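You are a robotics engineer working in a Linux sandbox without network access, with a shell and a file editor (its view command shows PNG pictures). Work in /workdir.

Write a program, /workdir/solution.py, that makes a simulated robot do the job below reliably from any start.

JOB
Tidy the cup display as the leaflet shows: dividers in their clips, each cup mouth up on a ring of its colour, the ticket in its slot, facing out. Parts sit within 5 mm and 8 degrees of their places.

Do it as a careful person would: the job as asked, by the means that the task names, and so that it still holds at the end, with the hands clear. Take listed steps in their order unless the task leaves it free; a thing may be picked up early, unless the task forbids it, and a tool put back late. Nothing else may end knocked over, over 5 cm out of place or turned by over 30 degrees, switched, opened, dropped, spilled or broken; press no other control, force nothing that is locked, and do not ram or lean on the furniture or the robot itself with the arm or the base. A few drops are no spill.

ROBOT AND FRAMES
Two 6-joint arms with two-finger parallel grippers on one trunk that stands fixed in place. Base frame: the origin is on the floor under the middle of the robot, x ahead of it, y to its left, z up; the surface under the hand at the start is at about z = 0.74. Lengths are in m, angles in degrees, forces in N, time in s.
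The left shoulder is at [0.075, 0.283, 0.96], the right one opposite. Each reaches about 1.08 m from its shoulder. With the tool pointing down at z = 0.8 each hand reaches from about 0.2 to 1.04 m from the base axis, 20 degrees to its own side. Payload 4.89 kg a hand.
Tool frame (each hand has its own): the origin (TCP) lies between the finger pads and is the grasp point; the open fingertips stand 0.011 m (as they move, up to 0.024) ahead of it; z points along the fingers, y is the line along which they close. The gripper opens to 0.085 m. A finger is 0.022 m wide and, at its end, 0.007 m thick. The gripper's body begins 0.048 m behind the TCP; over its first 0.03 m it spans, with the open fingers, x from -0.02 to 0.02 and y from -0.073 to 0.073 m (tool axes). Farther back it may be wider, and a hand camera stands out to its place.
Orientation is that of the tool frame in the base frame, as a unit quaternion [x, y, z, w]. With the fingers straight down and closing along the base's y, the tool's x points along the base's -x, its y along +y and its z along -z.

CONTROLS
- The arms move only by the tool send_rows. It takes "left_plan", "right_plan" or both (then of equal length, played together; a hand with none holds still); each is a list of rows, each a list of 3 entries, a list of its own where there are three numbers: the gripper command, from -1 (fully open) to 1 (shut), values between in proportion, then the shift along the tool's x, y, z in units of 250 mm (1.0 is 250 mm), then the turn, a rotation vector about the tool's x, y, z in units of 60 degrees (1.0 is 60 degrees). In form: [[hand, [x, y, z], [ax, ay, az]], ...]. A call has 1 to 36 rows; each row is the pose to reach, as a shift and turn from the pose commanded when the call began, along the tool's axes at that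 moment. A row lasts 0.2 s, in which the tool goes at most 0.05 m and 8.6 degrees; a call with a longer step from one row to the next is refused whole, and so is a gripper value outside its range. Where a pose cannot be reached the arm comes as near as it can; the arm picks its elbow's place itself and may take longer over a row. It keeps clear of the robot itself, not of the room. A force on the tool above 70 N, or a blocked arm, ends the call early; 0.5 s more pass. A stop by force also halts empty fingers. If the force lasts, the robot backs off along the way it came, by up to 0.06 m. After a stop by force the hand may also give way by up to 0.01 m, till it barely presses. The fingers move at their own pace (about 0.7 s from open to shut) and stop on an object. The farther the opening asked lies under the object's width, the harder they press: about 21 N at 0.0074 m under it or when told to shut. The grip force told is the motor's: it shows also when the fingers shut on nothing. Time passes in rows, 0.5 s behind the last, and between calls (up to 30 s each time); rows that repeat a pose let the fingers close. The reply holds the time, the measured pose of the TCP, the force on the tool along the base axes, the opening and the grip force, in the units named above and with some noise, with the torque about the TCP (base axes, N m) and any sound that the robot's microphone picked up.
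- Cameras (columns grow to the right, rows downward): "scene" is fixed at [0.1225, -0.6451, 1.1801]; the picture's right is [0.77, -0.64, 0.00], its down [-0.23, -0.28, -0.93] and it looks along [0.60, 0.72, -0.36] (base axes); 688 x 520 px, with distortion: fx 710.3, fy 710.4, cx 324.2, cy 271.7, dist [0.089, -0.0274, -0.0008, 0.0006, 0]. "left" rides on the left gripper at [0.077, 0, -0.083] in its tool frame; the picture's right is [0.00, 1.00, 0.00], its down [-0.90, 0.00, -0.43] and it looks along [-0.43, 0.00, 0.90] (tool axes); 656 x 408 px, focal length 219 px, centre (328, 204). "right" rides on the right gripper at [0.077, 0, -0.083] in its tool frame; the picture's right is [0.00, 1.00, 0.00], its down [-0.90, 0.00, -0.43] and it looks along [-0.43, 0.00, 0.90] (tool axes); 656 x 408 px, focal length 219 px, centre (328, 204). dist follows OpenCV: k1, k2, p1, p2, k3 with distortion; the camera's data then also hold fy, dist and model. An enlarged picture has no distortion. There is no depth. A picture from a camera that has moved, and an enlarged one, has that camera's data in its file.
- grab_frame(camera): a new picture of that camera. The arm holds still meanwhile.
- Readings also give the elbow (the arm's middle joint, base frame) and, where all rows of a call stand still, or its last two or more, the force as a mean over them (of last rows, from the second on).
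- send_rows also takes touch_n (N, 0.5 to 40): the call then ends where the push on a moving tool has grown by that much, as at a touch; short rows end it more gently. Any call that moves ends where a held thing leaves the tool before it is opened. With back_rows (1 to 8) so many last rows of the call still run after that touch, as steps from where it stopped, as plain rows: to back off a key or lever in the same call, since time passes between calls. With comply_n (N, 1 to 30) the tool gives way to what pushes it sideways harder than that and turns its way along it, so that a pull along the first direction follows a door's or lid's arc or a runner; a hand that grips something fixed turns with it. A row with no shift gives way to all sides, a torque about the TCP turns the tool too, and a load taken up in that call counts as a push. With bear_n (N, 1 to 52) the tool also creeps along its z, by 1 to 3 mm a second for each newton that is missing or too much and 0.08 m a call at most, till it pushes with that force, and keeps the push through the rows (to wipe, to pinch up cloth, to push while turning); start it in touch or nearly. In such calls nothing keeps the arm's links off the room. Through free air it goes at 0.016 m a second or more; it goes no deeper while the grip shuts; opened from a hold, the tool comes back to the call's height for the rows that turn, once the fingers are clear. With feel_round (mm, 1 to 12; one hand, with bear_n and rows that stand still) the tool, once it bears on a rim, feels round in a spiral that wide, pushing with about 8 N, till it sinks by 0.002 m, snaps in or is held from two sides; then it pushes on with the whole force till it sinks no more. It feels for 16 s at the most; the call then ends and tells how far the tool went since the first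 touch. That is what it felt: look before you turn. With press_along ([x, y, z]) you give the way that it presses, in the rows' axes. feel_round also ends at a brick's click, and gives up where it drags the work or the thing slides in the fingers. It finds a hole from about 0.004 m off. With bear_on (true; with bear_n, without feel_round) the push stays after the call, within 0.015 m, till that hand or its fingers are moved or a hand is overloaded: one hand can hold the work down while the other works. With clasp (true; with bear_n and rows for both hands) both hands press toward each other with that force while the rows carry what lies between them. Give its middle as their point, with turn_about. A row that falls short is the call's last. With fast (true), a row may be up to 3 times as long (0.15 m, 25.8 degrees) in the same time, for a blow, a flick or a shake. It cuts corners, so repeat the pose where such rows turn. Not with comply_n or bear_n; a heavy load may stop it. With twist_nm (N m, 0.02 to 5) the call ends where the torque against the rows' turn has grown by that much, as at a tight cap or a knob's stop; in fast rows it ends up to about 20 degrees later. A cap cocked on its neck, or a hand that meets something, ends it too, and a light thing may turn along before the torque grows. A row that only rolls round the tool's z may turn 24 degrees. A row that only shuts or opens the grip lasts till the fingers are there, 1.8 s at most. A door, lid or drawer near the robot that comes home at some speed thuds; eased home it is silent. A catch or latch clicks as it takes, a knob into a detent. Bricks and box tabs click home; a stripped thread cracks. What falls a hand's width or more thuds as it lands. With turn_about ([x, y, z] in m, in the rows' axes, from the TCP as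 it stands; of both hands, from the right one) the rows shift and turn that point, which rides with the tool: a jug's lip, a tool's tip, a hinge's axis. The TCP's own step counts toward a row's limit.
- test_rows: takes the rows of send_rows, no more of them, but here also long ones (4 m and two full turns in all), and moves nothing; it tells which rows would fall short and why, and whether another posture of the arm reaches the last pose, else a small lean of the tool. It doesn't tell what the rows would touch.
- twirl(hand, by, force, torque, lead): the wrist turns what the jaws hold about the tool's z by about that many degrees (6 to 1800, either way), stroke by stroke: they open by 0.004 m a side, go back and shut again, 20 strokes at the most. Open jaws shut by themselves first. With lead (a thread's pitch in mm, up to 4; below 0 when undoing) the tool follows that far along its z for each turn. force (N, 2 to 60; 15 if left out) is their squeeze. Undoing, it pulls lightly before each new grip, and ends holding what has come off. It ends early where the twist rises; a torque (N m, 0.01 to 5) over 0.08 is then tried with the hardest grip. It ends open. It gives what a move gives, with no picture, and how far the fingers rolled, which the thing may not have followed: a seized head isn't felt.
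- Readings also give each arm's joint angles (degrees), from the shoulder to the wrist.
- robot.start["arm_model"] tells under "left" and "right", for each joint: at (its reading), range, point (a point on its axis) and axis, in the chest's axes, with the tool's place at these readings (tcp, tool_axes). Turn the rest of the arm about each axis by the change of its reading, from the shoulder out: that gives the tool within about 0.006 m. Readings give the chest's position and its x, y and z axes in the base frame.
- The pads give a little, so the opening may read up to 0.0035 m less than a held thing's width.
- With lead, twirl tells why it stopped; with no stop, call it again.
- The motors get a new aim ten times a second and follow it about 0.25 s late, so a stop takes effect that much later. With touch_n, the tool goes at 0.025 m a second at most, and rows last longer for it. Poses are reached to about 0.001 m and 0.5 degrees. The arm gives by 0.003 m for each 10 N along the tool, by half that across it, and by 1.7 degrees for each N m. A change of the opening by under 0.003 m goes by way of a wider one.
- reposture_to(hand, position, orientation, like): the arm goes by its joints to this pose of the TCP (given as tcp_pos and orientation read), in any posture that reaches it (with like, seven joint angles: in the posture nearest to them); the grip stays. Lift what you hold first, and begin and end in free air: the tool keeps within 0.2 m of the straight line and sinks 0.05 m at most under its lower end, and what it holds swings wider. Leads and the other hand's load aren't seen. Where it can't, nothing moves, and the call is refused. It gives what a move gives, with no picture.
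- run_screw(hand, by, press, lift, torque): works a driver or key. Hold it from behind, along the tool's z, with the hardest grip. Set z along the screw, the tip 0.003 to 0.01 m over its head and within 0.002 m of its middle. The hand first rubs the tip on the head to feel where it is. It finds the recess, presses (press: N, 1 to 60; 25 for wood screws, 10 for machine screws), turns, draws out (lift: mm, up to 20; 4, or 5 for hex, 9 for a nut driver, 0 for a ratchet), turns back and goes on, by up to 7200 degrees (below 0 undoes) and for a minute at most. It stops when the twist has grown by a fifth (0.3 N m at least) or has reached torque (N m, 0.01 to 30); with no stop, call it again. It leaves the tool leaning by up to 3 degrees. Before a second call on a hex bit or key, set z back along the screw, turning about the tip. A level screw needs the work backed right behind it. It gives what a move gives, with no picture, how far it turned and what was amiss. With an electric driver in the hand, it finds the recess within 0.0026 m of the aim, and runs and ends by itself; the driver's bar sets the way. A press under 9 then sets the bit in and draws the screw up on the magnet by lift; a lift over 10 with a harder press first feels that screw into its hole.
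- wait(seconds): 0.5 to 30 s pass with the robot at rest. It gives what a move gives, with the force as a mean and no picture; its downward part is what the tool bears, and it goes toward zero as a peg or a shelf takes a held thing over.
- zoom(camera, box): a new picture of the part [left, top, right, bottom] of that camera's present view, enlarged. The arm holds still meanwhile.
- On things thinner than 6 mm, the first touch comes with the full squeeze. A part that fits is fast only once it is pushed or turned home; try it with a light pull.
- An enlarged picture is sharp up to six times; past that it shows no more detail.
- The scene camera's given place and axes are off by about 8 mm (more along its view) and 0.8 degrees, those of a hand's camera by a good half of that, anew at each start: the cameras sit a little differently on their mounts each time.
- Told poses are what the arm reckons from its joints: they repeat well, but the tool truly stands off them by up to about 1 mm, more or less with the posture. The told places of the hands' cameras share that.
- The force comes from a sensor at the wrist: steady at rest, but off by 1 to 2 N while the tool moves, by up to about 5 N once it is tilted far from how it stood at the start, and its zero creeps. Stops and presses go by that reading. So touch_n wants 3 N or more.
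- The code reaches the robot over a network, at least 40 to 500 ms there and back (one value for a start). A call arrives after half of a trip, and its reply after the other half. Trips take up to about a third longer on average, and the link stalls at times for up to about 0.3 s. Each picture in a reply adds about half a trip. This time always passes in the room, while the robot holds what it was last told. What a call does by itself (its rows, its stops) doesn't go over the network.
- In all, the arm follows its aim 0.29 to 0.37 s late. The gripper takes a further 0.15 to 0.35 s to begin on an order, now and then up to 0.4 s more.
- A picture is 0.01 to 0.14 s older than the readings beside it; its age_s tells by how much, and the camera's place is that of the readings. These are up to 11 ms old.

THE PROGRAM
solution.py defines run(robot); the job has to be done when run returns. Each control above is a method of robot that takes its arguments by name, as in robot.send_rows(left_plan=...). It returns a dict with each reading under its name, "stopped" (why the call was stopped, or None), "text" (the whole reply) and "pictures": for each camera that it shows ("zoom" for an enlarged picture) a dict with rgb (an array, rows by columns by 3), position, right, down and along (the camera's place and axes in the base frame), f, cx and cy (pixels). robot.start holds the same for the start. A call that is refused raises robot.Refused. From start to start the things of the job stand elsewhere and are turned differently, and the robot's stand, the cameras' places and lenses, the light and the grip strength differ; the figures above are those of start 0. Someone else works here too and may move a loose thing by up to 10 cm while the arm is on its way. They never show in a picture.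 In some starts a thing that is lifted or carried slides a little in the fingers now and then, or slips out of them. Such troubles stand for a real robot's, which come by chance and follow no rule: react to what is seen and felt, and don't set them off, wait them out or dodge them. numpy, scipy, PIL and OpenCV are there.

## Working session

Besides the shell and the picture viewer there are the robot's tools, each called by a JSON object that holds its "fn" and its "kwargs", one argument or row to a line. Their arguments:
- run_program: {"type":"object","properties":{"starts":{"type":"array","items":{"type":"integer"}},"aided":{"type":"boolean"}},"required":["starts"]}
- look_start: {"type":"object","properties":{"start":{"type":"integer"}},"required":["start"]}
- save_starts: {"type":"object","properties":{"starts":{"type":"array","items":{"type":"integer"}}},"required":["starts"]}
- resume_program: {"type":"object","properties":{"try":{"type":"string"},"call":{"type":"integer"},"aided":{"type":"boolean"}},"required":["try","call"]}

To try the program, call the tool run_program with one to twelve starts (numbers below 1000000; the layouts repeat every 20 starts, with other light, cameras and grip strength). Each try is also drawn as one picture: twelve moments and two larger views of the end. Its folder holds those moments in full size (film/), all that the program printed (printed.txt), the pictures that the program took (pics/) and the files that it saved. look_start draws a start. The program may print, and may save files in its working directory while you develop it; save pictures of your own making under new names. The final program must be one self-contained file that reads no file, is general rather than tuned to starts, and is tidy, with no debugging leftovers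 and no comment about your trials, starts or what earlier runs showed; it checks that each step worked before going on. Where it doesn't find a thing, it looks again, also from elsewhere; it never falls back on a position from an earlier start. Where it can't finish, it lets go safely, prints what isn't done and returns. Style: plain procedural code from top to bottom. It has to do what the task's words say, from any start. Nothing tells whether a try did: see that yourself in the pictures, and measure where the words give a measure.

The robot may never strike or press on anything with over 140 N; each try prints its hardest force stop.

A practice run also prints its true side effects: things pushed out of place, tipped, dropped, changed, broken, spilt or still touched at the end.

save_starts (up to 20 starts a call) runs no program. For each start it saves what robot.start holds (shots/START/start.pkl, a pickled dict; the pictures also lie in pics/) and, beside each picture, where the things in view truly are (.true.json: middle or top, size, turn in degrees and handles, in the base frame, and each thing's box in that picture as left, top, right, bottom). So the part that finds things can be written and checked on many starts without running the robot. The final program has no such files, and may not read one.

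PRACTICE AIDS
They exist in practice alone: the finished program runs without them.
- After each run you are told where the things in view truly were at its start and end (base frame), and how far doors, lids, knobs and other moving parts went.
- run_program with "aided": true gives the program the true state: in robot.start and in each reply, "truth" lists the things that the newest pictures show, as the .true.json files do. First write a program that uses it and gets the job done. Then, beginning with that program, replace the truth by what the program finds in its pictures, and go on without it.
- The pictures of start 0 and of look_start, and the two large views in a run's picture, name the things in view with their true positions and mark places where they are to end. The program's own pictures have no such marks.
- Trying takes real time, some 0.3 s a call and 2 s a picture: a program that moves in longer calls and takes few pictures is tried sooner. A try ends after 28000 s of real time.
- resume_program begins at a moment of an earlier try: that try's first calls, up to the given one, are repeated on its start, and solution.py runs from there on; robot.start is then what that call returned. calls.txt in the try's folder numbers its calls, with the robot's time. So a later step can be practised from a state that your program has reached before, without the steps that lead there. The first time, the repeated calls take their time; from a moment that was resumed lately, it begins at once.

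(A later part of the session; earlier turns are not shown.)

```bash
cd /workdir && sed -n 1,360p src/p4_job.py
```

```text
# ---------------------------------------------------------------- taking stock

def name_of(thing):
    return f"{thing.colour} cup" if thing.kind == "cup" else thing.kind


def things_like(model):
    return [thing for thing in S.things if name_of(thing) == name_of(model)]


def cups_but(thing):
    return [other for other in all_but(thing) if other.kind == "cup"]


def hiding(thing):
    """What may stand between a camera and the thing."""
    return shelf_solids() + S.racks + [solid_of(other) for other in all_but(thing)]


def round_of_views(hand, poses):
    park(OTHER[hand])
    views = []
    for pose in poses[roomy(hand, poses)]:
        travel(hand, pose)
        views.append(look(hand))
    return views


def shelf_views(hand):
    """Views of the shelf that differ much in where the camera is and how it is turned."""
    park(OTHER[hand])
    poses, sides = viewpoints(hand, S.shelf.pose[:3, 3], [0.29])
    spins = np.array([tool_values(pose)[5] for pose in poses])
    handy = (abs(spins) < 95) & (sides[:, 2] > 0.75)
    if handy.sum() < 5:
        raise Trouble(f"the {hand} hand can't get a view of the shelf")
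    poses, spins = poses[handy], spins[handy]
    traits = np.c_[poses[:, :3, :3].reshape(-1, 9), 2 * sides[handy]]
    chosen = [sides[handy, 2].argmax()]
    while len(chosen) < 5:
        chosen.append(length(traits[:, None] - traits[chosen]).min(1).argmax())
    return round_of_views(hand, poses[sorted(chosen, key=lambda index: spins[index])])


def table_views(hand, again=False):
    """Views of the hand's side of the table; again takes them from other places."""
    x, y = S.shelf.pose[:2, 3]
    spots = [(-0.22, 0.1, 0.22, 0), (-0.2, 0.3, 0.22, 0), (0, 0.36, 0.22, 0), (0, 0.1, 0.22, 0), (0.18, 0.3, 0.33, 0)]
    if again:
        spots = [(-0.3, 0.02, 0.25, 0), (-0.1, 0.03, 0.2, 0), (0.03, 0.2, 0.2, 60), (-0.15, 0.45, 0.28, 60),
                 (0.1, 0.45, 0.33, 0)]
    values = [[np.clip(x + ahead, 0.36, 0.83), y + aside * SIDE[hand], S.table + up, 0, 0, spin * SIDE[hand]]
              for ahead, aside, up, spin in spots]
    astray = S.chance.uniform(-1, 1, (len(spots), 6)) * [0.04, 0.06, 0, 12, 12, 45] * (again and S.setbacks > 1)
    return round_of_views(hand, tool_pose(values + astray))


def find_shelf():
    """Seeks the shelf in the first pictures, then from other places above the table."""
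    views = [view_of(hand, S.robot.start["pictures"][hand]) for hand in SIDE]
    spots = [(x, y) for y in (0, 0.2, -0.2) for x in (0.66, 0.52, 0.78)]
    while True:
        found = [shelf for shelf in map(search_shelf, views) if shelf]
        if found:
            S.shelf = max(found, key=lambda shelf: shelf.likeness)
            face_shelf(views)
            return
        if not spots:
            raise Trouble("the shelf is nowhere to be seen")
        x, y = spots.pop(0)
        views = round_of_views("left" if y >= 0 else "right", tool_pose([[x, y, S.table + 0.32, 0, 0, 0]]))


def follow_shelf(views):
    """Keeps the shelf's pose up to date by the rings that show. False if they are not near where they were."""
    fits = [fit(S.shelf, views, [0.01, 0.01, 0, 0, 0, 2], hiding(None), margins)
            for margins in ((0.004, 0.002), (0.012, 0.007, 0.004, 0.002))]
    shelf = max(fits, key=lambda shelf: shelf.seen)
    change = length(carried(shelf.pose, RINGS) - carried(S.shelf.pose, RINGS)).max()
    if change > 0.0015 and (shelf.seen - 0.65) * shelf.expected > 10:
        if S.holding and S.holding.final:
            S.holding.goal = shelf.pose @ inverse(S.shelf.pose) @ S.holding.goal
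        S.shelf = shelf
        return True
    return fits[0].expected < 60 or fits[0].seen > 0.45


def refit(thing, views):
    """The thing as the views show it near where it was, or None."""
    if thing.kind == "cup":
        found = settle_cup(thing, views, hiding(thing))
    elif tilt(thing.pose) > 8:
        found = settle_plate(thing, views, hiding(thing))
    else:
        found = fit_plate(thing, views, hiding(thing), [0.005, 0.005, 0.001, 5, 0.5, 2])
    return found if found.seen > 0.5 else None


def add_plates(kind, views):
    """Seeks the plates that are missing: at first in the rack, later anywhere."""
    wanted = PLATE_COUNT[kind] - sum(thing.kind == kind for thing in S.things)
    if S.area:
        for _ in range(wanted):
            S.things += filter(None, [search_fallen(kind, views, S.things)])
        return
    for plate in search_rack(kind, views, hiding(None)) if wanted else []:
        new = all(length(plate.pose[:2, 3] - thing.pose[:2, 3]) > 0.02 for thing in S.things)
        if wanted and new and plate.seen > 0.55:
            wanted -= 1
            S.things.append(plate)
            S.racks += rack_under(plate)


def take_stock(views):
    """Brings the list of things up to date. Returns whether all of them were found."""
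    if not follow_shelf(views):
        found = [shelf for shelf in map(search_shelf, views) if shelf]
        if found:
            S.shelf = fit(max(found, key=lambda shelf: shelf.likeness), views, [0.01, 0.01, 0, 0, 0, 3])
            face_shelf(views)
    refits = [(thing, refit(thing, views)) for thing in S.things]
    S.things = [thing for thing, found in refits if found]
    for thing, found in refits:
        if found:
            thing.pose = found.pose
    for kind in PLATE_COUNT:
        add_plates(kind, views)
    for colour in CUP_COLOURS:
        wanted = S.ring_colours.count(colour) - sum(name_of(thing) == colour + " cup" for thing in S.things)
        if wanted > 0:
            S.things += search_cups(colour, views, wanted, S.things)
    return len(S.things) == len(RINGS) + 3


def leaning_wall(foot, left, right):
    return solid_box(foot, [-0.002, right, 0], [0.3, left, LEAFLET_LENGTH])


def mark_off():
    """Bounds the work by the leaflet and by where parts have been; what lies to either side is to be passed over."""
    S.spots += [thing.pose[:3, 3] for thing in S.things] + list(carried(S.shelf.pose, 2 * RINGS))
    low, high = np.min(S.spots, axis=0) - 0.07, np.max(S.spots, axis=0) + 0.07
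    x, y = S.leaflet[:2, 3]
    S.area = [(max(low[0] - 0.05, 0.33), x), (low[1] + 0.15, high[1] - 0.05)]
    S.fixed = [leaning_wall(S.leaflet, LEAFLET_WIDTH / 2 + 0.008, -LEAFLET_WIDTH / 2 - 0.008),
               leaning_wall(S.leaflet, 2, high[1] + 0.04 - y), leaning_wall(S.leaflet, low[1] - y, -2),
               solid_box(np.eye(4), [0.4, high[1] + 0.04, 0], [2, 2, S.table + 0.13]),
               solid_box(np.eye(4), [0.4, -2, 0], [2, low[1], S.table + 0.13])]


def look_round(views=()):
    """Takes stock, and where something is missing looks again from elsewhere."""
    views = list(views) or [view for hand in SIDE for view in table_views(hand)]
    if not take_stock(views):
        take_stock(views + [view for hand in SIDE for view in table_views(hand, again=True)])
    mark_off()


def get_to_know():
    """Finds the shelf, sets the cameras true by it, and finds the leaflet and the parts."""
    S.fixed = [solid_box(np.eye(4), [0.2, -2, 0], [2, 2, S.table + 0.11])]
    find_shelf()
    S.fixed.append(leaning_wall(shift([S.shelf.pose[0, 3] + 0.13, 0, S.table]) @ about("y", 20), 2, -2))
    close, wide = [], []
    for hand in SIDE:
        close += shelf_views(hand)
        wide += table_views(hand)
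    if calibrate(close) > 0.8:
        raise Trouble("the pictures of the shelf don't agree")
    face_shelf(close)
    S.ring_colours = ring_colours(close)
    S.leaflet = find_leaflet(close + wide)
    look_round(close + wide)


# ---------------------------------------------------------------- where things belong

def places():
    """The places on the shelf in the leaflet's order, step by step."""
    rise = PLATE_HALF["divider"][2]
    clips = [SimpleNamespace(kind="divider", spot=shift([0, y, rise])) for y in (CLIP_Y, -CLIP_Y)]
    rings = [SimpleNamespace(kind="cup", colour=colour, spot=shift(ring + CUP_HALF * UP))
             for ring, colour in zip(RINGS, S.ring_colours)]
    slot = SimpleNamespace(kind="ticket", spot=shift([SLOT_X, 0, PLATE_HALF["ticket"][2]]) @ about("z", 90))
    return [clips, rings[:3], rings[3:6], rings[6:], [slot]]


def sits(thing, place):
    """Whether the thing is at the place, with room for what the cameras can't tell."""
    if name_of(thing) != name_of(place):
        return False
    off = inverse(S.shelf.pose @ place.spot) @ thing.pose
    if thing.kind == "cup":
        return length(off[:3, 3]) < 0.004 and tilt(off) < 5
    facing = abs(off[1, 1]) if thing.kind == "divider" else off[1, 1]
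    close = (abs(off[:3, 3]) < [0.0035, 0.005, 0.003]).all()
    return close and abs(off[2, 0]) < 0.05 and facing > np.cos(np.radians(7.5))


def open_places():
    """For each step, the places that are still to be filled."""
    return [[place for place in step if not any(sits(thing, place) for thing in S.things)] for step in places()]


def seated(thing):
    return any(sits(thing, place) for step in places() for place in step)


def in_the_way(place):
    """The stray cups that take up room that the place needs."""
    balls = placed(S.shelf.pose @ place.spot, thing_balls(place))
    return [cup for cup in cups_but(None) if clearance(balls, [solid_of(cup)]) < 0.001 and not seated(cup)]


def spare_things(place):
    """The things that could fill the place; one that is nearly there already goes before all others."""
    spare = [thing for thing in things_like(place) if not seated(thing)]
    goal = (S.shelf.pose @ place.spot)[:3, 3]
    return [thing for thing in spare if length(thing.pose[:3, 3] - goal) < 0.03] or spare


# ---------------------------------------------------------------- picking and placing

def check_scene(view, left_out):
    """Raises Trouble if a cup that should show in the view is not there."""
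    for cup in cups_but(left_out):
        if length(cup.pose[:3, 3] - camera(view)[:3, 3]) < 0.3:
            found = fit(cup, [view], np.zeros(6), hiding(cup), margins=(0.003,))
            if found.expected > 34 and found.seen < 0.2:
                raise Trouble(f"a {name_of(cup)} is not where it was")


def lose(thing, how):
    """Strikes the thing off the list, so that it is sought anew."""
    S.things = all_but(thing)
    if S.holding and S.holding.thing is thing:
        S.holding = None
    return Trouble(f"the {name_of(thing)} {how}")


def gripping(plan):
    """Whether the fingers stand apart as on something thin, or press as on a cup's body."""
    if not plan.grip.span:
        return 0.0008 < opening(plan.hand) - plan.grip.shut < 0.012
    forces = []
    for _ in range(3):
        S.reading = S.robot.wait(seconds=0.5)
        forces.append(squeeze(plan.hand))
    return np.mean(forces) > 0.45


def see_held_cup(plan):
    """Makes sure by sight or else by feel that the cup is in the fingers, and notes if it has slid down in them."""
    cup, view = plan.thing, look(plan.hand)
    found = fit(cup, [view], [0.002, 0.0005, 0.002, 0.5, 4, 0], hiding(cup), frame=tool(plan.hand))
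    if found.seen < 0.45 and not gripping(plan):
        raise lose(cup, "has left the fingers")
    sag = cup.pose[2, 3] - found.pose[2, 3]
    if found.seen > 0.45 and sag > 0.002 and not plan.grip.span:
        cup.pose = raised(cup.pose, -sag)
        plan.hold = inverse(cup.pose) @ tool(plan.hand)
    return view


def close_on(plan):
    """Shuts the fingers. A cup's body would be crushed, so there they close by steps and stop at the first touch."""
    for width in plan.grip.span + np.arange(0.0035, -0.004, -0.001) if plan.grip.span else [0]:
        set_fingers(plan.hand, width)
        if gripping(plan):
            return
    raise Trouble(f"the fingers found no {name_of(plan.thing)}")


def between_pads(hold):
    """The hold on a plate, with the plate brought flat into the plane between the pads."""
    flip = about("z", 0 if hold[1, 1] > 0 else 180)
    hold = flip @ hold
    lean = np.degrees(np.arctan2(-hold[0, 2], -hold[2, 2]))
    return flip @ shift(hold[:3, 3] * [1, 0, 1]) @ about("y", lean) @ TOOL_DOWN


def bear(plan, path, step):
    """Moves with the load. Returns False if the move ended at a loss of touch though the load is still there."""
    stopped = follow(plan.hand, path, step)
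    if stopped and "left the tool" not in stopped:
        raise Trouble(f"a move with the {name_of(plan.thing)} ended early ({stopped})")
    plan.thing.pose = tool(plan.hand) @ inverse(plan.hold)
    if not plan.grip.span and not gripping(plan):
        raise lose(plan.thing, "has left the fingers")
    if plan.grip.span and stopped:
        see_held_cup(plan)
    return not stopped


def take(plan):
    """Goes to the thing, looks at it once more, grips it and lifts it a little."""
    thing, hand = plan.thing, plan.hand
    park(OTHER[hand])
    S.width[hand] = plan.grip.open
    travel(hand, raised(thing.pose @ plan.hold, 0.06))
    view = look(hand)
    if thing.kind == "cup":
        found = fit_cup(thing, [view], hiding(thing))
    else:
        found = fit(thing, [view], [0, 0.004, 0, 0, 0, 1], hiding(thing), margins=(0.005, 0.0025), frame=thing.pose)
    if found.expected < 20:
        found = thing
    elif found.seen < 0.45 or length(found.pose[:3, 3] - thing.pose[:3, 3]) > 0.005:
        raise lose(thing, "is not where it was")
    check_scene(view, thing)
    thing.pose = plan.origin = found.pose
    pick = thing.pose @ plan.hold
    move(hand, raised(pick, 0.05))
    move(hand, pick, touch_n=6)
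    close_on(plan)
    plan.hold = inverse(thing.pose) @ tool(hand)
    if thing.kind != "cup":
        plan.hold = between_pads(plan.hold)
    S.holding = plan
    if bear(plan, [raised(tool(hand), 0.02)], 0.01) and plan.grip.span:
        see_held_cup(plan)


def carry(plan):
    """Brings what is held to a little above its goal."""
    for _ in range(6):
        load = placed(inverse(plan.hold), thing_balls(plan.thing))
        path = free_route(plan.hand, raised(plan.goal @ plan.hold, 0.02), load, plan.thing)
        if bear(plan, path[:1], 0.025) and bear(plan, [*path[1:], path[-1]], 0.03):
            return
    raise Trouble(f"the fingers keep losing touch with the {name_of(plan.thing)}")


def let_go(plan):
    """Opens the fingers, draws the hand up and looks at what it left."""
    thing, hand = plan.thing, plan.hand
    thing.pose = tool(hand) @ inverse(plan.hold)
    S.holding = None
    set_fingers(hand, plan.grip.open)
    move(hand, raised(tool(hand), 0.06), step=0.015)
    return look(hand)


def set_down_cup(plan):
    cup, hand, put = plan.thing, plan.hand, plan.goal @ plan.hold
    for _ in range(4):
        if bear(plan, [raised(put, 0.02)], 0.015):
            break
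    for _ in range(3):
        if "left the tool" not in (follow(hand, [raised(put, -0.0003)], touch_n=6) or ""):
            break
    view = let_go(plan)
    cup.pose = plan.goal
    found = fit_cup(cup, [view], hiding(cup))
    if found.seen < 0.45:
        raise lose(cup, "did not stay as it was set down")
    cup.pose = found.pose
```

```bash
cd /workdir && sed -n 360,710p src/p4_job.py
```

```text
def move_cup(plan):
    take(plan)
    carry(plan)
    view = see_held_cup(plan)
    if plan.final and not follow_shelf([view]):
        raise Trouble("the shelf is not where it was")
    check_scene(view, plan.thing)
    set_down_cup(plan)


def place_cup(plan):
    """Moves a cup as planned. One that comes to stand a little off its ring is set once more."""
    move_cup(plan)
    if plan.final and length(plan.thing.pose[:3, 3] - plan.goal[:3, 3]) > 0.0025:
        plan = best_transfer(plan.thing, rim_grips(), spun(plan.goal, 10))
        if plan:
            move_cup(plan)


def make_room(thing, planner):
    """Sets cups aside, the nearest first, till the planner has a plan for the thing. Returns that plan."""
    for _ in range(6):
        plan = planner(thing)
        if plan:
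            return plan
        cups = [(distance_to(solid_of(thing), cup.pose[:3, 3]), cup) for cup in cups_but(thing)]
        moves = (plan_aside(cup, SIDE, cup.pose) for gap, cup in sorted(cups, key=lambda pair: pair[0]) if gap < 0.09)
        aside = next(filter(None, moves), None)
        if not aside:
            break
        move_cup(aside)
        if thing.kind != "cup":
            study(thing)
    raise Trouble(f"no way was found to pick up the {name_of(thing)}")


def see_held_plate(plan, watching):
    """Finds how the plate lies in the fingers by now, also with the other hand's camera if that is watching."""
    plate, hand = plan.thing, plan.hand
    views = [look(hand)] + ([look(OTHER[hand])] if watching else [])
    plate.pose = tool(hand) @ inverse(plan.hold)
    found = fit(plate, views, [0.004, 0, 0.006, 0, 4, 0], hiding(plate), SLIDE_MARGINS, tool(hand))
    if found.seen > 0.6 and watching:
        plate.pose, plan.hold = found.pose, inverse(found.pose) @ tool(hand)
    if plan.final and not follow_shelf(views):
        raise Trouble("the shelf is not where it was")


def set_in_plate(plan):
    """Lowers a divider or the ticket in from above while the other hand watches.

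    A divider barely fits between the shelf's walls, so it goes in short of the back wall and then down along it.
    """
    plate, hand, helper = plan.thing, plan.hand, OTHER[plan.hand]
    sides = [0.75 * side * plate.pose[:3, 1] + 0.66 * UP for side in ((1,) if plate.kind == "ticket" else (1, -1))]
    watching = aim_camera(helper, plate.pose[:3, 3], sides)
    lip = 0.046 if plate.kind == "divider" else SLOT_DEPTH + 0.012
    walled, aside = plate.kind == "divider" and plan.final, 0.0
    for along in (0, 0, 0.0012, -0.0012, 0.0024, -0.0024, 0.0036, -0.0036):
        for _ in range(3):
            see_held_plate(plan, watching)
            lengthwise = S.shelf.pose[:3, 0] if walled else plan.goal[:3, 0]
            put = shift((along + 0.001 * walled) * lengthwise + aside * plan.goal[:3, 1]) @ plan.goal @ plan.hold
            entry = shift(lip * UP - 0.004 * walled * lengthwise) @ put
            off = inverse(entry) @ tool(hand)
            bear(plan, [raised(entry, max(tool(hand)[2, 3] - entry[2, 3], 0)), entry], 0.015)
            if length(off[:3, 3]) < 0.003:
                break
        if walled:
            bear(plan, 2 * [raised(entry, 0.034 - lip)] + 2 * [raised(put, 0.034)], 0.003)
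        calm = wrist_force(hand)
        follow(hand, [raised(put, -0.003)], touch_n=7)
        if tool(hand)[2, 3] - put[2, 3] < 0.0055:
            break
        aside += np.clip((wrist_force(hand) - calm) @ plan.goal[:3, 1] * 0.0002, -0.0008, 0.0008)
        bear(plan, [raised(put, lip)], 0.015)
    else:
        raise Trouble(f"the {plate.kind} does not go in")
    view = let_go(plan)
    found = refit(plate, [view, look(helper)])
    if not found:
        raise lose(plate, "did not stay in")
    plate.pose = found.pose


# ---------------------------------------------------------------- picking up a fallen plate

def study(plate):
    """Looks at a plate from two sides, for how it lies and which way round it is. A poor fit is sought anew."""
    hand = "left" if plate.pose[1, 3] > 0 else "right"
    park(OTHER[hand])
    across = max(plate.pose[:3, 1:3].T * [1, 1, 0], key=length)
    views = [look_at(hand, plate.pose[:3, 3], [0.6 * side * across + 0.8 * UP], 0.22) for side in (1, -1)]
    found = refit(plate, views)
    if not found or found.seen < 0.9:
        views.append(look_at(hand, plate.pose[:3, 3], [UP], 0.22))
        fits = [refit(plate, views), search_fallen(plate.kind, views, all_but(plate), plate.pose[:3, 3])]
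        found = max(filter(None, fits), key=lambda found: found.seen, default=None)
    if not found:
        raise lose(plate, "is not where it was")
    plate.pose, plate.read = found.pose, found.read
    read_print(plate, views, hiding(plate))


def reach_in(plan, back, held):
    """Looks at the plate from a way back, then goes to it along the fingers' line. The other hand may hold it."""
    plate, hand = plan.thing, plan.hand
    S.width[hand] = plan.grip.open
    travel(hand, plate.pose @ plan.hold @ shift(-back * UP))
    views = [look(hand), look(OTHER[hand])] if held else [look(hand)]
    found = fit_plate(plate, views, hiding(plate), [0.002, 0.002, 0.002, 3, 1, 1] if held else np.zeros(6))
    if found.seen < 0.45:
        raise Trouble(f"the {plate.kind} is not where it was")
    plate.pose = found.pose
    move(hand, plate.pose @ plan.hold @ shift(-0.025 * UP), step=0.02)
    follow(hand, [plate.pose @ plan.hold], touch_n=5)
    if length((inverse(plate.pose @ plan.hold) @ tool(hand))[:3, 3]) > 0.005:
        raise Trouble(f"the fingers don't get at the {plate.kind}")


def back_off(plan):
    set_fingers(plan.hand, plan.grip.open)
    goal = tool(plan.hand) @ BACK
    follow(plan.hand, [tool(plan.hand) @ shift(-0.03 * UP)], step=0.01)
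    move(plan.hand, goal, step=0.02)
    park(plan.hand)


def prop_up(plan, angle):
    plate, hand = plan.thing, plan.hand
    reach_in(plan, 0.06, False)
    send(hand, [tool(hand)] * 5, bear_n=10)
    set_fingers(hand, plan.grip.open - 0.012)
    swings = plate.pose @ swung(plan.grip, np.linspace(0, angle, 13)[1:])
    if send(hand, swings @ inverse(plate.pose) @ tool(hand), bear_n=10):
        raise Trouble("the divider does not tip up")
    plate.pose = swings[-1]


def pick_up(plan):
    """Takes a plate as it lies, swings its edge up till it is flat between the pads, and lifts it clear."""
    plate, hand, grip, prop = plan.thing, plan.hand, plan.grip, plan.prop
    park(OTHER[hand])
    if prop:
        park(hand)
        prop_up(prop, plan.prop_angle)
    reach_in(plan, 0.06, bool(prop))
    set_fingers(hand, grip.shut)
    if prop:
        back_off(prop)
    spot = inverse(plate.pose) @ tool(hand)[:, 3]
    swings = plate.pose @ swung(grip, np.linspace(0, grip.slant, 8)[1:])
    arc = shift((swings @ spot - tool(hand)[:, 3])[:, :3]) @ tool(hand)
    plan.hold, plan.goal, S.holding = grip.hold, plate.pose, plan
    for pose in [*arc, raised(arc[-1], 0.06)]:
        follow(hand, [pose], step=0.012)
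    bear(plan, [tool(hand)], 0.012)


def hold_out(plan, poses):
    """Carries the plate to the first of the poses that there is a way to, and tells which that was."""
    load = placed(inverse(plan.hold), thing_balls(plan.thing))
    for index, pose in enumerate(poses[:12]):
        if best_route(plan.hand, raised(pose @ plan.hold, 0.02), load, plan.thing) is not None:
            plan.goal = pose
            carry(plan)
            return index
    raise Trouble(f"the {plan.thing.kind} can't be held out")


def study_held(plan):
    """Shows the plate to the other hand's camera, for how it is held and which way round it is."""
    plate, hand, helper = plan.thing, plan.hand, OTHER[plan.hand]
    for side in np.array([1, -1]) * (1 if plan.hold[1, 2] > -0.1 else -1):
        park(helper)
        poses, costs = held_out(plan)
        hold_out(plan, poses[np.argsort(costs - 8 * side * poses[:, :3, 1] @ [0, -SIDE[hand], 0.4])])
        if not aim_camera(helper, plate.pose[:3, 3], [side * plate.pose[:3, 1]], 0.22):
            continue
        views = [look(hand), look(helper, plate)]
        guesses = [SimpleNamespace(kind=plate.kind, pose=pose)
                   for pose in tool(hand) @ about("y", [0, -8, 8, -16, 16]) @ inverse(plan.hold)]
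        fits = [fit(guess, views, [0.004, 0.001, 0.006, 2, 5, 2], (), SLIDE_MARGINS, tool(hand)) for guess in guesses]
        found = max(fits, key=lambda found: found.seen)
        if found.seen > 0.5:
            plate.pose = found.pose
            if not plate.read:
                read_print(plate, views, [])
            plan.hold = inverse(plate.pose) @ tool(hand)
            if plate.read:
                return park(helper)
    raise Trouble(f"the {plate.kind}'s print can't be made out")


def hand_over(plan, goals):
    """Passes the plate to the other hand, which takes it by its top. Returns that hand's plan."""
    options = plan_handover(plan, goals)
    taking = options[hold_out(plan, [pose for _, pose in options])][0]
    reach_in(taking, 0.14, True)
    close_on(taking)
    taking.hold = between_pads(inverse(plan.thing.pose) @ tool(taking.hand))
    S.holding = taking
    back_off(plan)
    return taking


def recover(plate, goals):
    """Picks up a plate and passes it from hand to hand till it is held fit for one of the goals. Returns that plan."""
    plan = make_room(plate, plan_pickup)
    pick_up(plan)
    study_held(plan)
    for _ in range(4):
        if ease_of_hold(plan, goals) > -np.inf:
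            plan.final = True
            return plan
        plan = hand_over(plan, goals)
    raise Trouble(f"no hold on the {plate.kind} suits its place")


# ---------------------------------------------------------------- the job

def place_plate(plates, goal):
    """Puts one of the plates at the goal: the handiest of those that stand upright, else a fallen one."""
    kind = plates[0].kind
    goals = goal @ about("z", [0] if kind == "ticket" else [0, 180])
    for plate in plates:
        if not plate.read or tilt(plate.pose) > 3:
            study(plate)
    fallen = [plate for plate in plates if not plate.read or tilt(plate.pose) > 12]
    plans = [] if fallen else [best_transfer(plate, plate_grips(kind), goals) for plate in plates]
    if any(plans):
        plan = max(filter(None, plans), key=lambda plan: plan.score)
        take(plan)
    else:
        plan = recover((fallen or plates)[0], goals)
    carry(plan)
    set_in_plate(plan)


def free_cup(cup, step):
    """Moves a cup that may be hemmed in: toward a free ring of the step if it has its colour, else out of the way."""
    goals = [S.shelf.pose @ place.spot for place in step
             if name_of(place) == name_of(cup) and all(other is cup for other in in_the_way(place))]
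    goal = min(goals, key=lambda goal: length((goal - cup.pose)[:3, 3]), default=None)
    place_cup(make_room(cup, lambda cup: plan_cup(cup, goal) if goals else plan_aside(cup, SIDE, cup.pose)))


def fill_one(steps):
    """Makes the next move toward filling a place of the first of the steps. Stray cups are cleared away first."""
    strays = [cup for step in steps for place in step for cup in in_the_way(place)]
    if strays:
        return free_cup(max(strays, key=lambda cup: cup.pose[2, 3]), steps[0])
    for place in steps[0]:
        goal, spare = S.shelf.pose @ place.spot, spare_things(place)
        if spare and place.kind != "cup":
            return place_plate(spare, goal)
        plans = [plan_cup(cup, goal) for cup in spare if cup.pose[2, 2] > 0.95]
        plans = plans if any(plans) else [plan_cup(cup, goal) for cup in spare]
        if any(plans):
            return place_cup(max(filter(None, plans), key=lambda plan: plan.score))
    spare = [cup for place in steps[0] for cup in spare_things(place)]
    if not spare:
        raise Trouble(f"a {name_of(steps[0][0])} is nowhere to be seen")
    return free_cup(spare[S.setbacks % len(spare)], steps[0])


def get_clear():
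    """Puts what is still held back where it came from, or else down on a free spot, and takes both hands away."""
    plan = S.holding
    if plan and gap_between_arms(plan.hand, tool(plan.hand), tool(OTHER[plan.hand])) < 0.02:
        set_fingers(OTHER[plan.hand], min(OPEN, opening(OTHER[plan.hand]) + 0.012))
        follow(OTHER[plan.hand], [tool(OTHER[plan.hand]) @ BACK], step=0.02)
    try:
        if plan and plan.origin is not None:
            plan.goal, plan.final = plan.origin, False
            carry(plan)
            (set_down_cup if plan.thing.kind == "cup" else set_in_plate)(plan)
        elif plan:
            pose = plan.thing.pose
            spots = free_spots(plan.thing, [plan.hand], pose)[0]
            hold_out(plan, raised(spots, S.table + 0.15) @ shift(-pose[:3, 3]) @ pose)
    except Trouble as trouble:
        print(f"It can't be put back: {trouble}.")
    if S.holding:
        follow(plan.hand, [raised(tool(plan.hand), S.table - tool(plan.hand)[2, 3])], touch_n=5)
        set_fingers(plan.hand, plan.grip.open)
    S.holding = None
    for hand in SIDE:
        if tool(hand)[2, 3] < S.table + 0.2:
            set_fingers(hand, max(S.width[hand], min(OPEN, opening(hand) + 0.012)))
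            follow(hand, [raised(tool(hand), S.table + 0.2 - tool(hand)[2, 3])], step=0.02)
    park_both()


def inspect_shelf():
    """Looks the finished shelf over."""
    hand = "left" if S.shelf.pose[1, 3] > 0 else "right"
    park(OTHER[hand])
    sides = [UP] + [S.shelf.pose[:3, :3] @ side for side in ([-0.6, 0.3, 0.8], [-0.6, -0.3, 0.8])]
    views = [look_at(hand, S.shelf.pose[:3, 3] + 0.04 * UP, [side]) for side in sides]
    if not take_stock(views):
        look_round()


def tidy():
    get_to_know()
    for _ in range(70):
        try:
            if not any(open_places()):
                inspect_shelf()
            steps = [step for step in open_places() if step]
            if not steps:
                return
            fill_one(steps)
            S.setbacks = 0
        except Trouble as trouble:
            S.setbacks += 1
            if S.setbacks > 5:
                raise
            print(f"Looking round again: {trouble}.")
            get_clear()
            look_round()


def begin(robot):
    S.robot, S.reading = robot, robot.start
    S.width = {hand: OPEN for hand in SIDE}
    S.mount = {hand: np.eye(4) for hand in SIDE}
    S.white, S.table, S.shelf, S.ring_colours, S.holding = {}, 0.74, None, [], None
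    S.things, S.fixed, S.racks, S.spots, S.area = [], [], [], [], []
    S.setbacks, S.chance = 0, np.random.default_rng(0)


def run(robot):
    begin(robot)
    try:
        tidy()
    except (Trouble, robot.Refused) as trouble:
        print(f"Giving up: {trouble}.")
    try:
        get_clear()
    except (Trouble, robot.Refused) as trouble:
        print(f"The hands stay where they are: {trouble}.")
    left = [name_of(place) for step in open_places() for place in step]
    print("Not done: " + ", ".join(left) if left else "The display is tidy.")
```

```bash
cd /workdir && cat tools/n.sh; tools/n.sh 034_start123 200 | tail -n 90
```

```text
#!/bin/bash
# n.sh run -> tidy notes
sed 's/Traceback.*Trouble: //; s/; the commanded pose.*//; s/stopped in row/R/; s/the force on the tool changed by as much as was asked/touch/; s/  */ /g; s/true tilt/tt/' /workdir/runs/$1/notes.txt | grep -v "fit shelf" | cut -c1-${2:-165}
[c313 v93 t639] done at [506.5 190. 772.2] tilt 0.0 | err [ 0.5 -0. 1.2] tt 0 yaw -90.0 [-1. -0.2 0. ]
[c313 v93 t639] == TAKE blue cup right lean 6 final 1 goal [ 0.621 -0.1 0.784] tilt 0 score -0.0 at [506.5 190. 772.2] tilt 0.0 | err [ 0.5 -0. 1.2] tt 0 yaw -90.0
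[c316 v94 t651] fit cup seen 0.83/90 moved [-1.1 0.1 0. ] 0.0
[c320 v94 t658] gripped 0.0048 24.2 under 0
[c323 v95 t664] fit cup seen 0.81/54 moved [-0.1 0.7 1.3] 1.1
[c325 v95 t668] letgo 0.0048 23.9 [0. 0.2 0.7] [0.1 0. 0.1]
[c328 v96 t672] fit cup seen 0.76/90 moved [-0.3 1.4 0. ] 0.0
[c328 v96 t672] done at [620.7 -99.1 784.2] tilt 0.0 | err [-0.3 -0.1 1.2] tt 0 yaw -117.0 [-0.3 1.4 0. ]
[c328 v96 t672] == TAKE orange cup left lean 60 final 0 goal [0.708 0.19 0.772] tilt 0 score -6.0 at [735.2 159.5 765.7] tilt 83.0 | err [ 0.2 -0.5 0.7] tt 83 yaw 2.0
[c331 v97 t684] fit cup seen 0.69/96 moved [ 0.1 -0.1 0. ] 0.4
[c350 v97 t710] !! R 1 (left hand): the held thing left the tool
[c351 v98 t711] fit cup seen 0.73/37 moved [-0.9 -4.1 -2.2] 8.9
[c351 v98 t711] gripped 0.0516 0.8 under -0.5
[c354 v99 t716] fit cup seen 1.00/42 moved [-0.9 -1.5 -0.6] 2.8
[c356 v99 t720] letgo 0.0516 1.0 [-1. 0.1 -1.6] [ 0.2 -0. 0. ]
[c359 v100 t723] fit cup seen 1.00/60 moved [0. 0.1 0. ] 0.0
[c359 v100 t723] done at [707.6 190.2 772.2] tilt 0.0 | err [0.6 0.2 1.2] tt 0 yaw -30.0 [0. 0.1 0. ]
[c359 v100 t723] == TAKE orange cup left lean 6 final 1 goal [ 0.618 -0.034 0.784] tilt 0 score -0.1 at [707.6 190.2 772.2] tilt 0.0 | err [0.6 0.2 1.2] tt 0 yaw -30.0
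[c361 v101 t728] fit cup seen 0.90/91 moved [-0.4 -0.7 0. ] 0.0
[c365 v101 t736] gripped 0.0048 24.3 under 0
[c367 v101 t740] ## INJECT orange cup 6/11 [0.644 0.034 0.905]
[c370 v101 t745] TROUBLE the orange cup has left the fingers | 
[c394 v111 t797] STOCK False 11 [('divider', [0.613, 0.077, 0.797], 0), ('ticket', [0.646, -0.39, 0.767], 0), ('green cup', [0.614, 0.034, 0.784], 0), ('green cup', [0.682, 0.037, 0.784], 0), ('orange
[c416 v121 t851] STOCK False 11 [('divider', [0.613, 0.077, 0.797], 0), ('ticket', [0.645, -0.39, 0.767], 1), ('green cup', [0.682, 0.037, 0.784], 0), ('orange cup', [0.754, -0.227, 0.766], 83), ('ora
[c416 v121 t851] == TAKE orange cup right lean 67 final 0 goal [ 0.758 -0.21 0.766] tilt 83 score -15.4 at [ 753.6 -227. 765.7] tilt 83.0 | err [-0.4 -0. 0.7] tt 83 yaw 95.0
[c418 v122 t870] fit cup seen 0.83/36 moved [0.1 0.4 0. ] 0.1
[c438 v123 t902] fit cup seen 0.95/21 moved [-0.3 0.1 -0.1] 1.9
[c438 v123 t902] gripped 0.0524 0.5 under -0.5
[c441 v124 t907] fit cup seen 1.00/26 moved [-0.4 0.4 -0.1] 1.0
[c443 v124 t910] letgo 0.0524 0.6 [-0.8 -0.3 0.9] [0.5 0.1 0. ]
[c446 v125 t914] fit cup seen 0.83/36 moved [0.3 0.7 0. ] 0.4
[c446 v125 t914] done at [ 757.9 -209.1 765.7] tilt 83.0 | err [-0.1 -0.1 0.7] tt 83 yaw 30.0 [0.3 0.7 0. ]
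[c446 v125 t914] == TAKE orange cup right lean 60 final 0 goal [ 0.683 -0.21 0.772] tilt 0 score -7.7 at [ 757.9 -209.1 765.7] tilt 83.0 | err [-0.1 -0.1 0.7] tt 83 yaw 30.0
[c449 v126 t922] fit cup seen 0.70/96 moved [ 0.1 -0.4 0. ] 0.1
[c465 v127 t943] fit cup seen 0.86/42 moved [ 2.2 -4.2 5.9] 7.0
[c465 v127 t943] gripped 0.0528 0.8 under -1.5
[c469 v128 t951] fit cup seen 1.00/43 moved [0.3 0.1 0.7] 0.1
[c471 v128 t955] letgo 0.0532 0.7 [-1.3 -0.6 0.9] [ 0.3 -0. 0.4]
[c474 v129 t958] fit cup seen 1.00/60 moved [ 0.1 -0. 0. ] 0.0
[c474 v129 t958] done at [ 682.7 -209.8 772.2] tilt 0.0 | err [ 0.7 -0.8 1.2] tt 0 yaw -120.0 [ 0.1 -0. 0. ]
[c474 v129 t958] == TAKE orange cup left lean 6 final 1 goal [ 0.618 -0.034 0.784] tilt 0 score -0.1 at [ 682.7 -209.8 772.2] tilt 0.0 | err [ 0.7 -0.8 1.2] tt 0 yaw -120.0
[c477 v130 t971] fit cup seen 0.86/90 moved [-0.5 0. 0. ] 0.0
[c481 v130 t979] gripped 0.0048 24.1 under 0
[c484 v131 t983] fit cup seen 0.95/58 moved [-0.3 -0. 1.1] 0.8
[c486 v131 t987] letgo 0.0048 23.8 [-0.7 -0.8 1. ] [-0.3 -0.2 0.1]
[c489 v132 t991] fit cup seen 0.73/90 moved [-0.6 -0.4 0. ] 0.0
[c489 v132 t991] done at [617.2 -33.9 784.2] tilt 0.0 | err [0.2 0.1 1.2] tt 0 yaw -119.0 [-0.6 -0.4 0. ]
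[c489 v132 t991] == TAKE green cup right lean 67 final 0 goal [ 0.433 -0.26 0.772] tilt 0 score -12.8 at [ 552.9 -252. 765.7] tilt 83.0 | err [-0.1 0. 0.7] tt 83 yaw -66.0
[c492 v133 t1001] fit cup seen 0.73/96 moved [-0.4 -0.2 0. ] 0.2
[c508 v134 t1024] fit cup seen 0.73/70 moved [-0.5 -0. 0.2] 0.7
[c508 v134 t1024] gripped 0.0528 1.1 under -1.5
[c511 v135 t1029] fit cup seen 0.68/77 moved [-0.3 0.1 0.8] 0.3
[c513 v135 t1032] letgo 0.0528 0.5 [-1.4 0.3 0. ] [ 0.1 -0.1 0.3]
[c516 v136 t1036] fit cup seen 0.98/60 moved [-0.3 -0.3 0. ] 0.0
[c516 v136 t1036] done at [ 432.3 -260.2 772.2] tilt 0.0 | err [0.3 0.8 1.2] tt 0 yaw 0.0 [-0.3 -0.3 0. ]
[c516 v136 t1036] == TAKE green cup right lean 6 final 1 goal [0.548 0.03 0.784] tilt 0 score -0.0 at [ 432.3 -260.2 772.2] tilt 0.0 | err [0.3 0.8 1.2] tt 0 yaw 0.0
[c518 v137 t1041] fit cup seen 0.84/91 moved [ 0.1 -0.5 0. ] 0.0
[c522 v137 t1049] gripped 0.0048 24.2 under 0
[c525 v138 t1054] fit cup seen 0.91/55 moved [-0.5 -0.6 1.2] 0.8
[c527 v138 t1057] letgo 0.0048 23.9 [0.2 0.2 2.8] [-0.9 -0. 0.6]
[c530 v139 t1061] fit cup seen 0.69/90 moved [-0.7 -0.5 0. ] 0.0
[c530 v139 t1061] done at [547. 29.7 784.2] tilt 0.0 | err [-0. -0.3 1.2] tt 0 yaw 32.0 [-0.7 -0.5 0. ]
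[c530 v139 t1061] == TAKE blue cup left lean 60 final 0 goal [0.608 0.29 0.772] tilt 0 score -5.7 at [613.7 297.1 765.7] tilt 83.0 | err [-0.3 0.1 0.7] tt 83 yaw -129.0
[c533 v140 t1071] fit cup seen 0.76/96 moved [-0.1 0.4 0. ] 0.8
[c553 v141 t1099] fit cup seen 0.88/43 moved [-3. 2.3 3.4] 0.1
[c553 v141 t1099] gripped 0.0524 0.9 under -0.5
[c556 v142 t1104] fit cup seen 1.00/43 moved [-0.4 0.4 0.2] 1.1
[c558 v142 t1108] letgo 0.0524 1.0 [-2.3 2.3 0.3] [-0.5 0.1 -0. ]
[c561 v143 t1111] fit cup seen 1.00/60 moved [-0.5 0.5 0. ] 0.0
[c561 v143 t1111] done at [607.1 290.7 772.2] tilt 0.0 | err [ 1.1 -0.3 1.2] tt 0 yaw -120.0 [-0.5 0.5 0. ]
[c561 v143 t1111] == TAKE blue cup left lean 6 final 1 goal [ 0.554 -0.104 0.784] tilt 0 score -0.0 at [607.1 290.7 772.2] tilt 0.0 | err [ 1.1 -0.3 1.2] tt 0 yaw -120.0
[c563 v144 t1115] fit cup seen 0.86/91 moved [-0.9 0.5 0. ] 0.0
[c567 v144 t1123] gripped 0.0048 24.5 under 0
[c569 v144 t1128] ## INJECT blue cup 11/20 [0.482 0.046 0.89 ]
[c572 v144 t1133] TROUBLE the blue cup has left the fingers | 
[c596 v154 t1185] STOCK False 10 [('divider', [0.613, 0.077, 0.798], 1), ('ticket', [0.645, -0.39, 0.767], 0), ('green cup', [0.682, 0.037, 0.784], 0), ('orange cup', [0.617, -0.034, 0.784], 0), ('ora
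[c618 v164 t1240] STOCK False 10 [('divider', [0.613, 0.077, 0.798], 0), ('ticket', [0.645, -0.39, 0.767], 0), ('green cup', [0.682, 0.037, 0.784], 0), ('orange cup', [0.618, -0.034, 0.784], 0), ('ora
[c618 v164 t1240] TROUBLE a green cup is nowhere to be seen | 
[c640 v174 t1296] STOCK False 10 [('divider', [0.613, 0.077, 0.797], 1), ('ticket', [0.646, -0.39, 0.767], 1), ('green cup', [0.682, 0.037, 0.784], 0), ('orange cup', [0.617, -0.034, 0.784], 0), ('ora
[c662 v184 t1349] STOCK False 10 [('divider', [0.613, 0.077, 0.797], 1), ('ticket', [0.645, -0.39, 0.767], 1), ('green cup', [0.682, 0.037, 0.784], 0), ('orange cup', [0.617, -0.034, 0.784], 0), ('ora
[c662 v184 t1349] TROUBLE a green cup is nowhere to be seen | 
[c684 v194 t1405] STOCK False 10 [('divider', [0.613, 0.077, 0.798], 1), ('ticket', [0.646, -0.39, 0.767], 1), ('green cup', [0.682, 0.037, 0.784], 0), ('orange cup', [0.617, -0.034, 0.784], 0), ('ora
[c704 v203 t1458] STOCK False 10 [('divider', [0.613, 0.077, 0.797], 1), ('ticket', [0.646, -0.39, 0.767], 1), ('green cup', [0.682, 0.037, 0.784], 0), ('orange cup', [0.618, -0.034, 0.784], 0), ('ora
[c704 v203 t1458] TROUBLE a green cup is nowhere to be seen | 
[c726 v213 t1516] STOCK False 10 [('divider', [0.613, 0.077, 0.797], 1), ('ticket', [0.645, -0.39, 0.767], 1), ('green cup', [0.682, 0.037, 0.784], 0), ('orange cup', [0.617, -0.034, 0.784], 0), ('ora
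[c748 v223 t1569] STOCK False 10 [('divider', [0.613, 0.077, 0.798], 1), ('ticket', [0.646, -0.39, 0.767], 1), ('green cup', [0.682, 0.037, 0.784], 0), ('orange cup', [0.617, -0.034, 0.784], 0), ('ora
[c748 v223 t1569] TROUBLE a green cup is nowhere to be seen | 
[c770 v233 t1625] STOCK False 10 [('divider', [0.613, 0.077, 0.797], 1), ('ticket', [0.645, -0.39, 0.767], 1), ('green cup', [0.682, 0.037, 0.784], 0), ('orange cup', [0.617, -0.034, 0.784], 0), ('ora
[c792 v243 t1680] STOCK False 10 [('divider', [0.613, 0.077, 0.797], 1), ('ticket', [0.645, -0.389, 0.767], 0), ('green cup', [0.682, 0.037, 0.784], 0), ('orange cup', [0.617, -0.034, 0.784], 0), ('or
[c792 v243 t1680] TROUBLE NoneType: None | 
```

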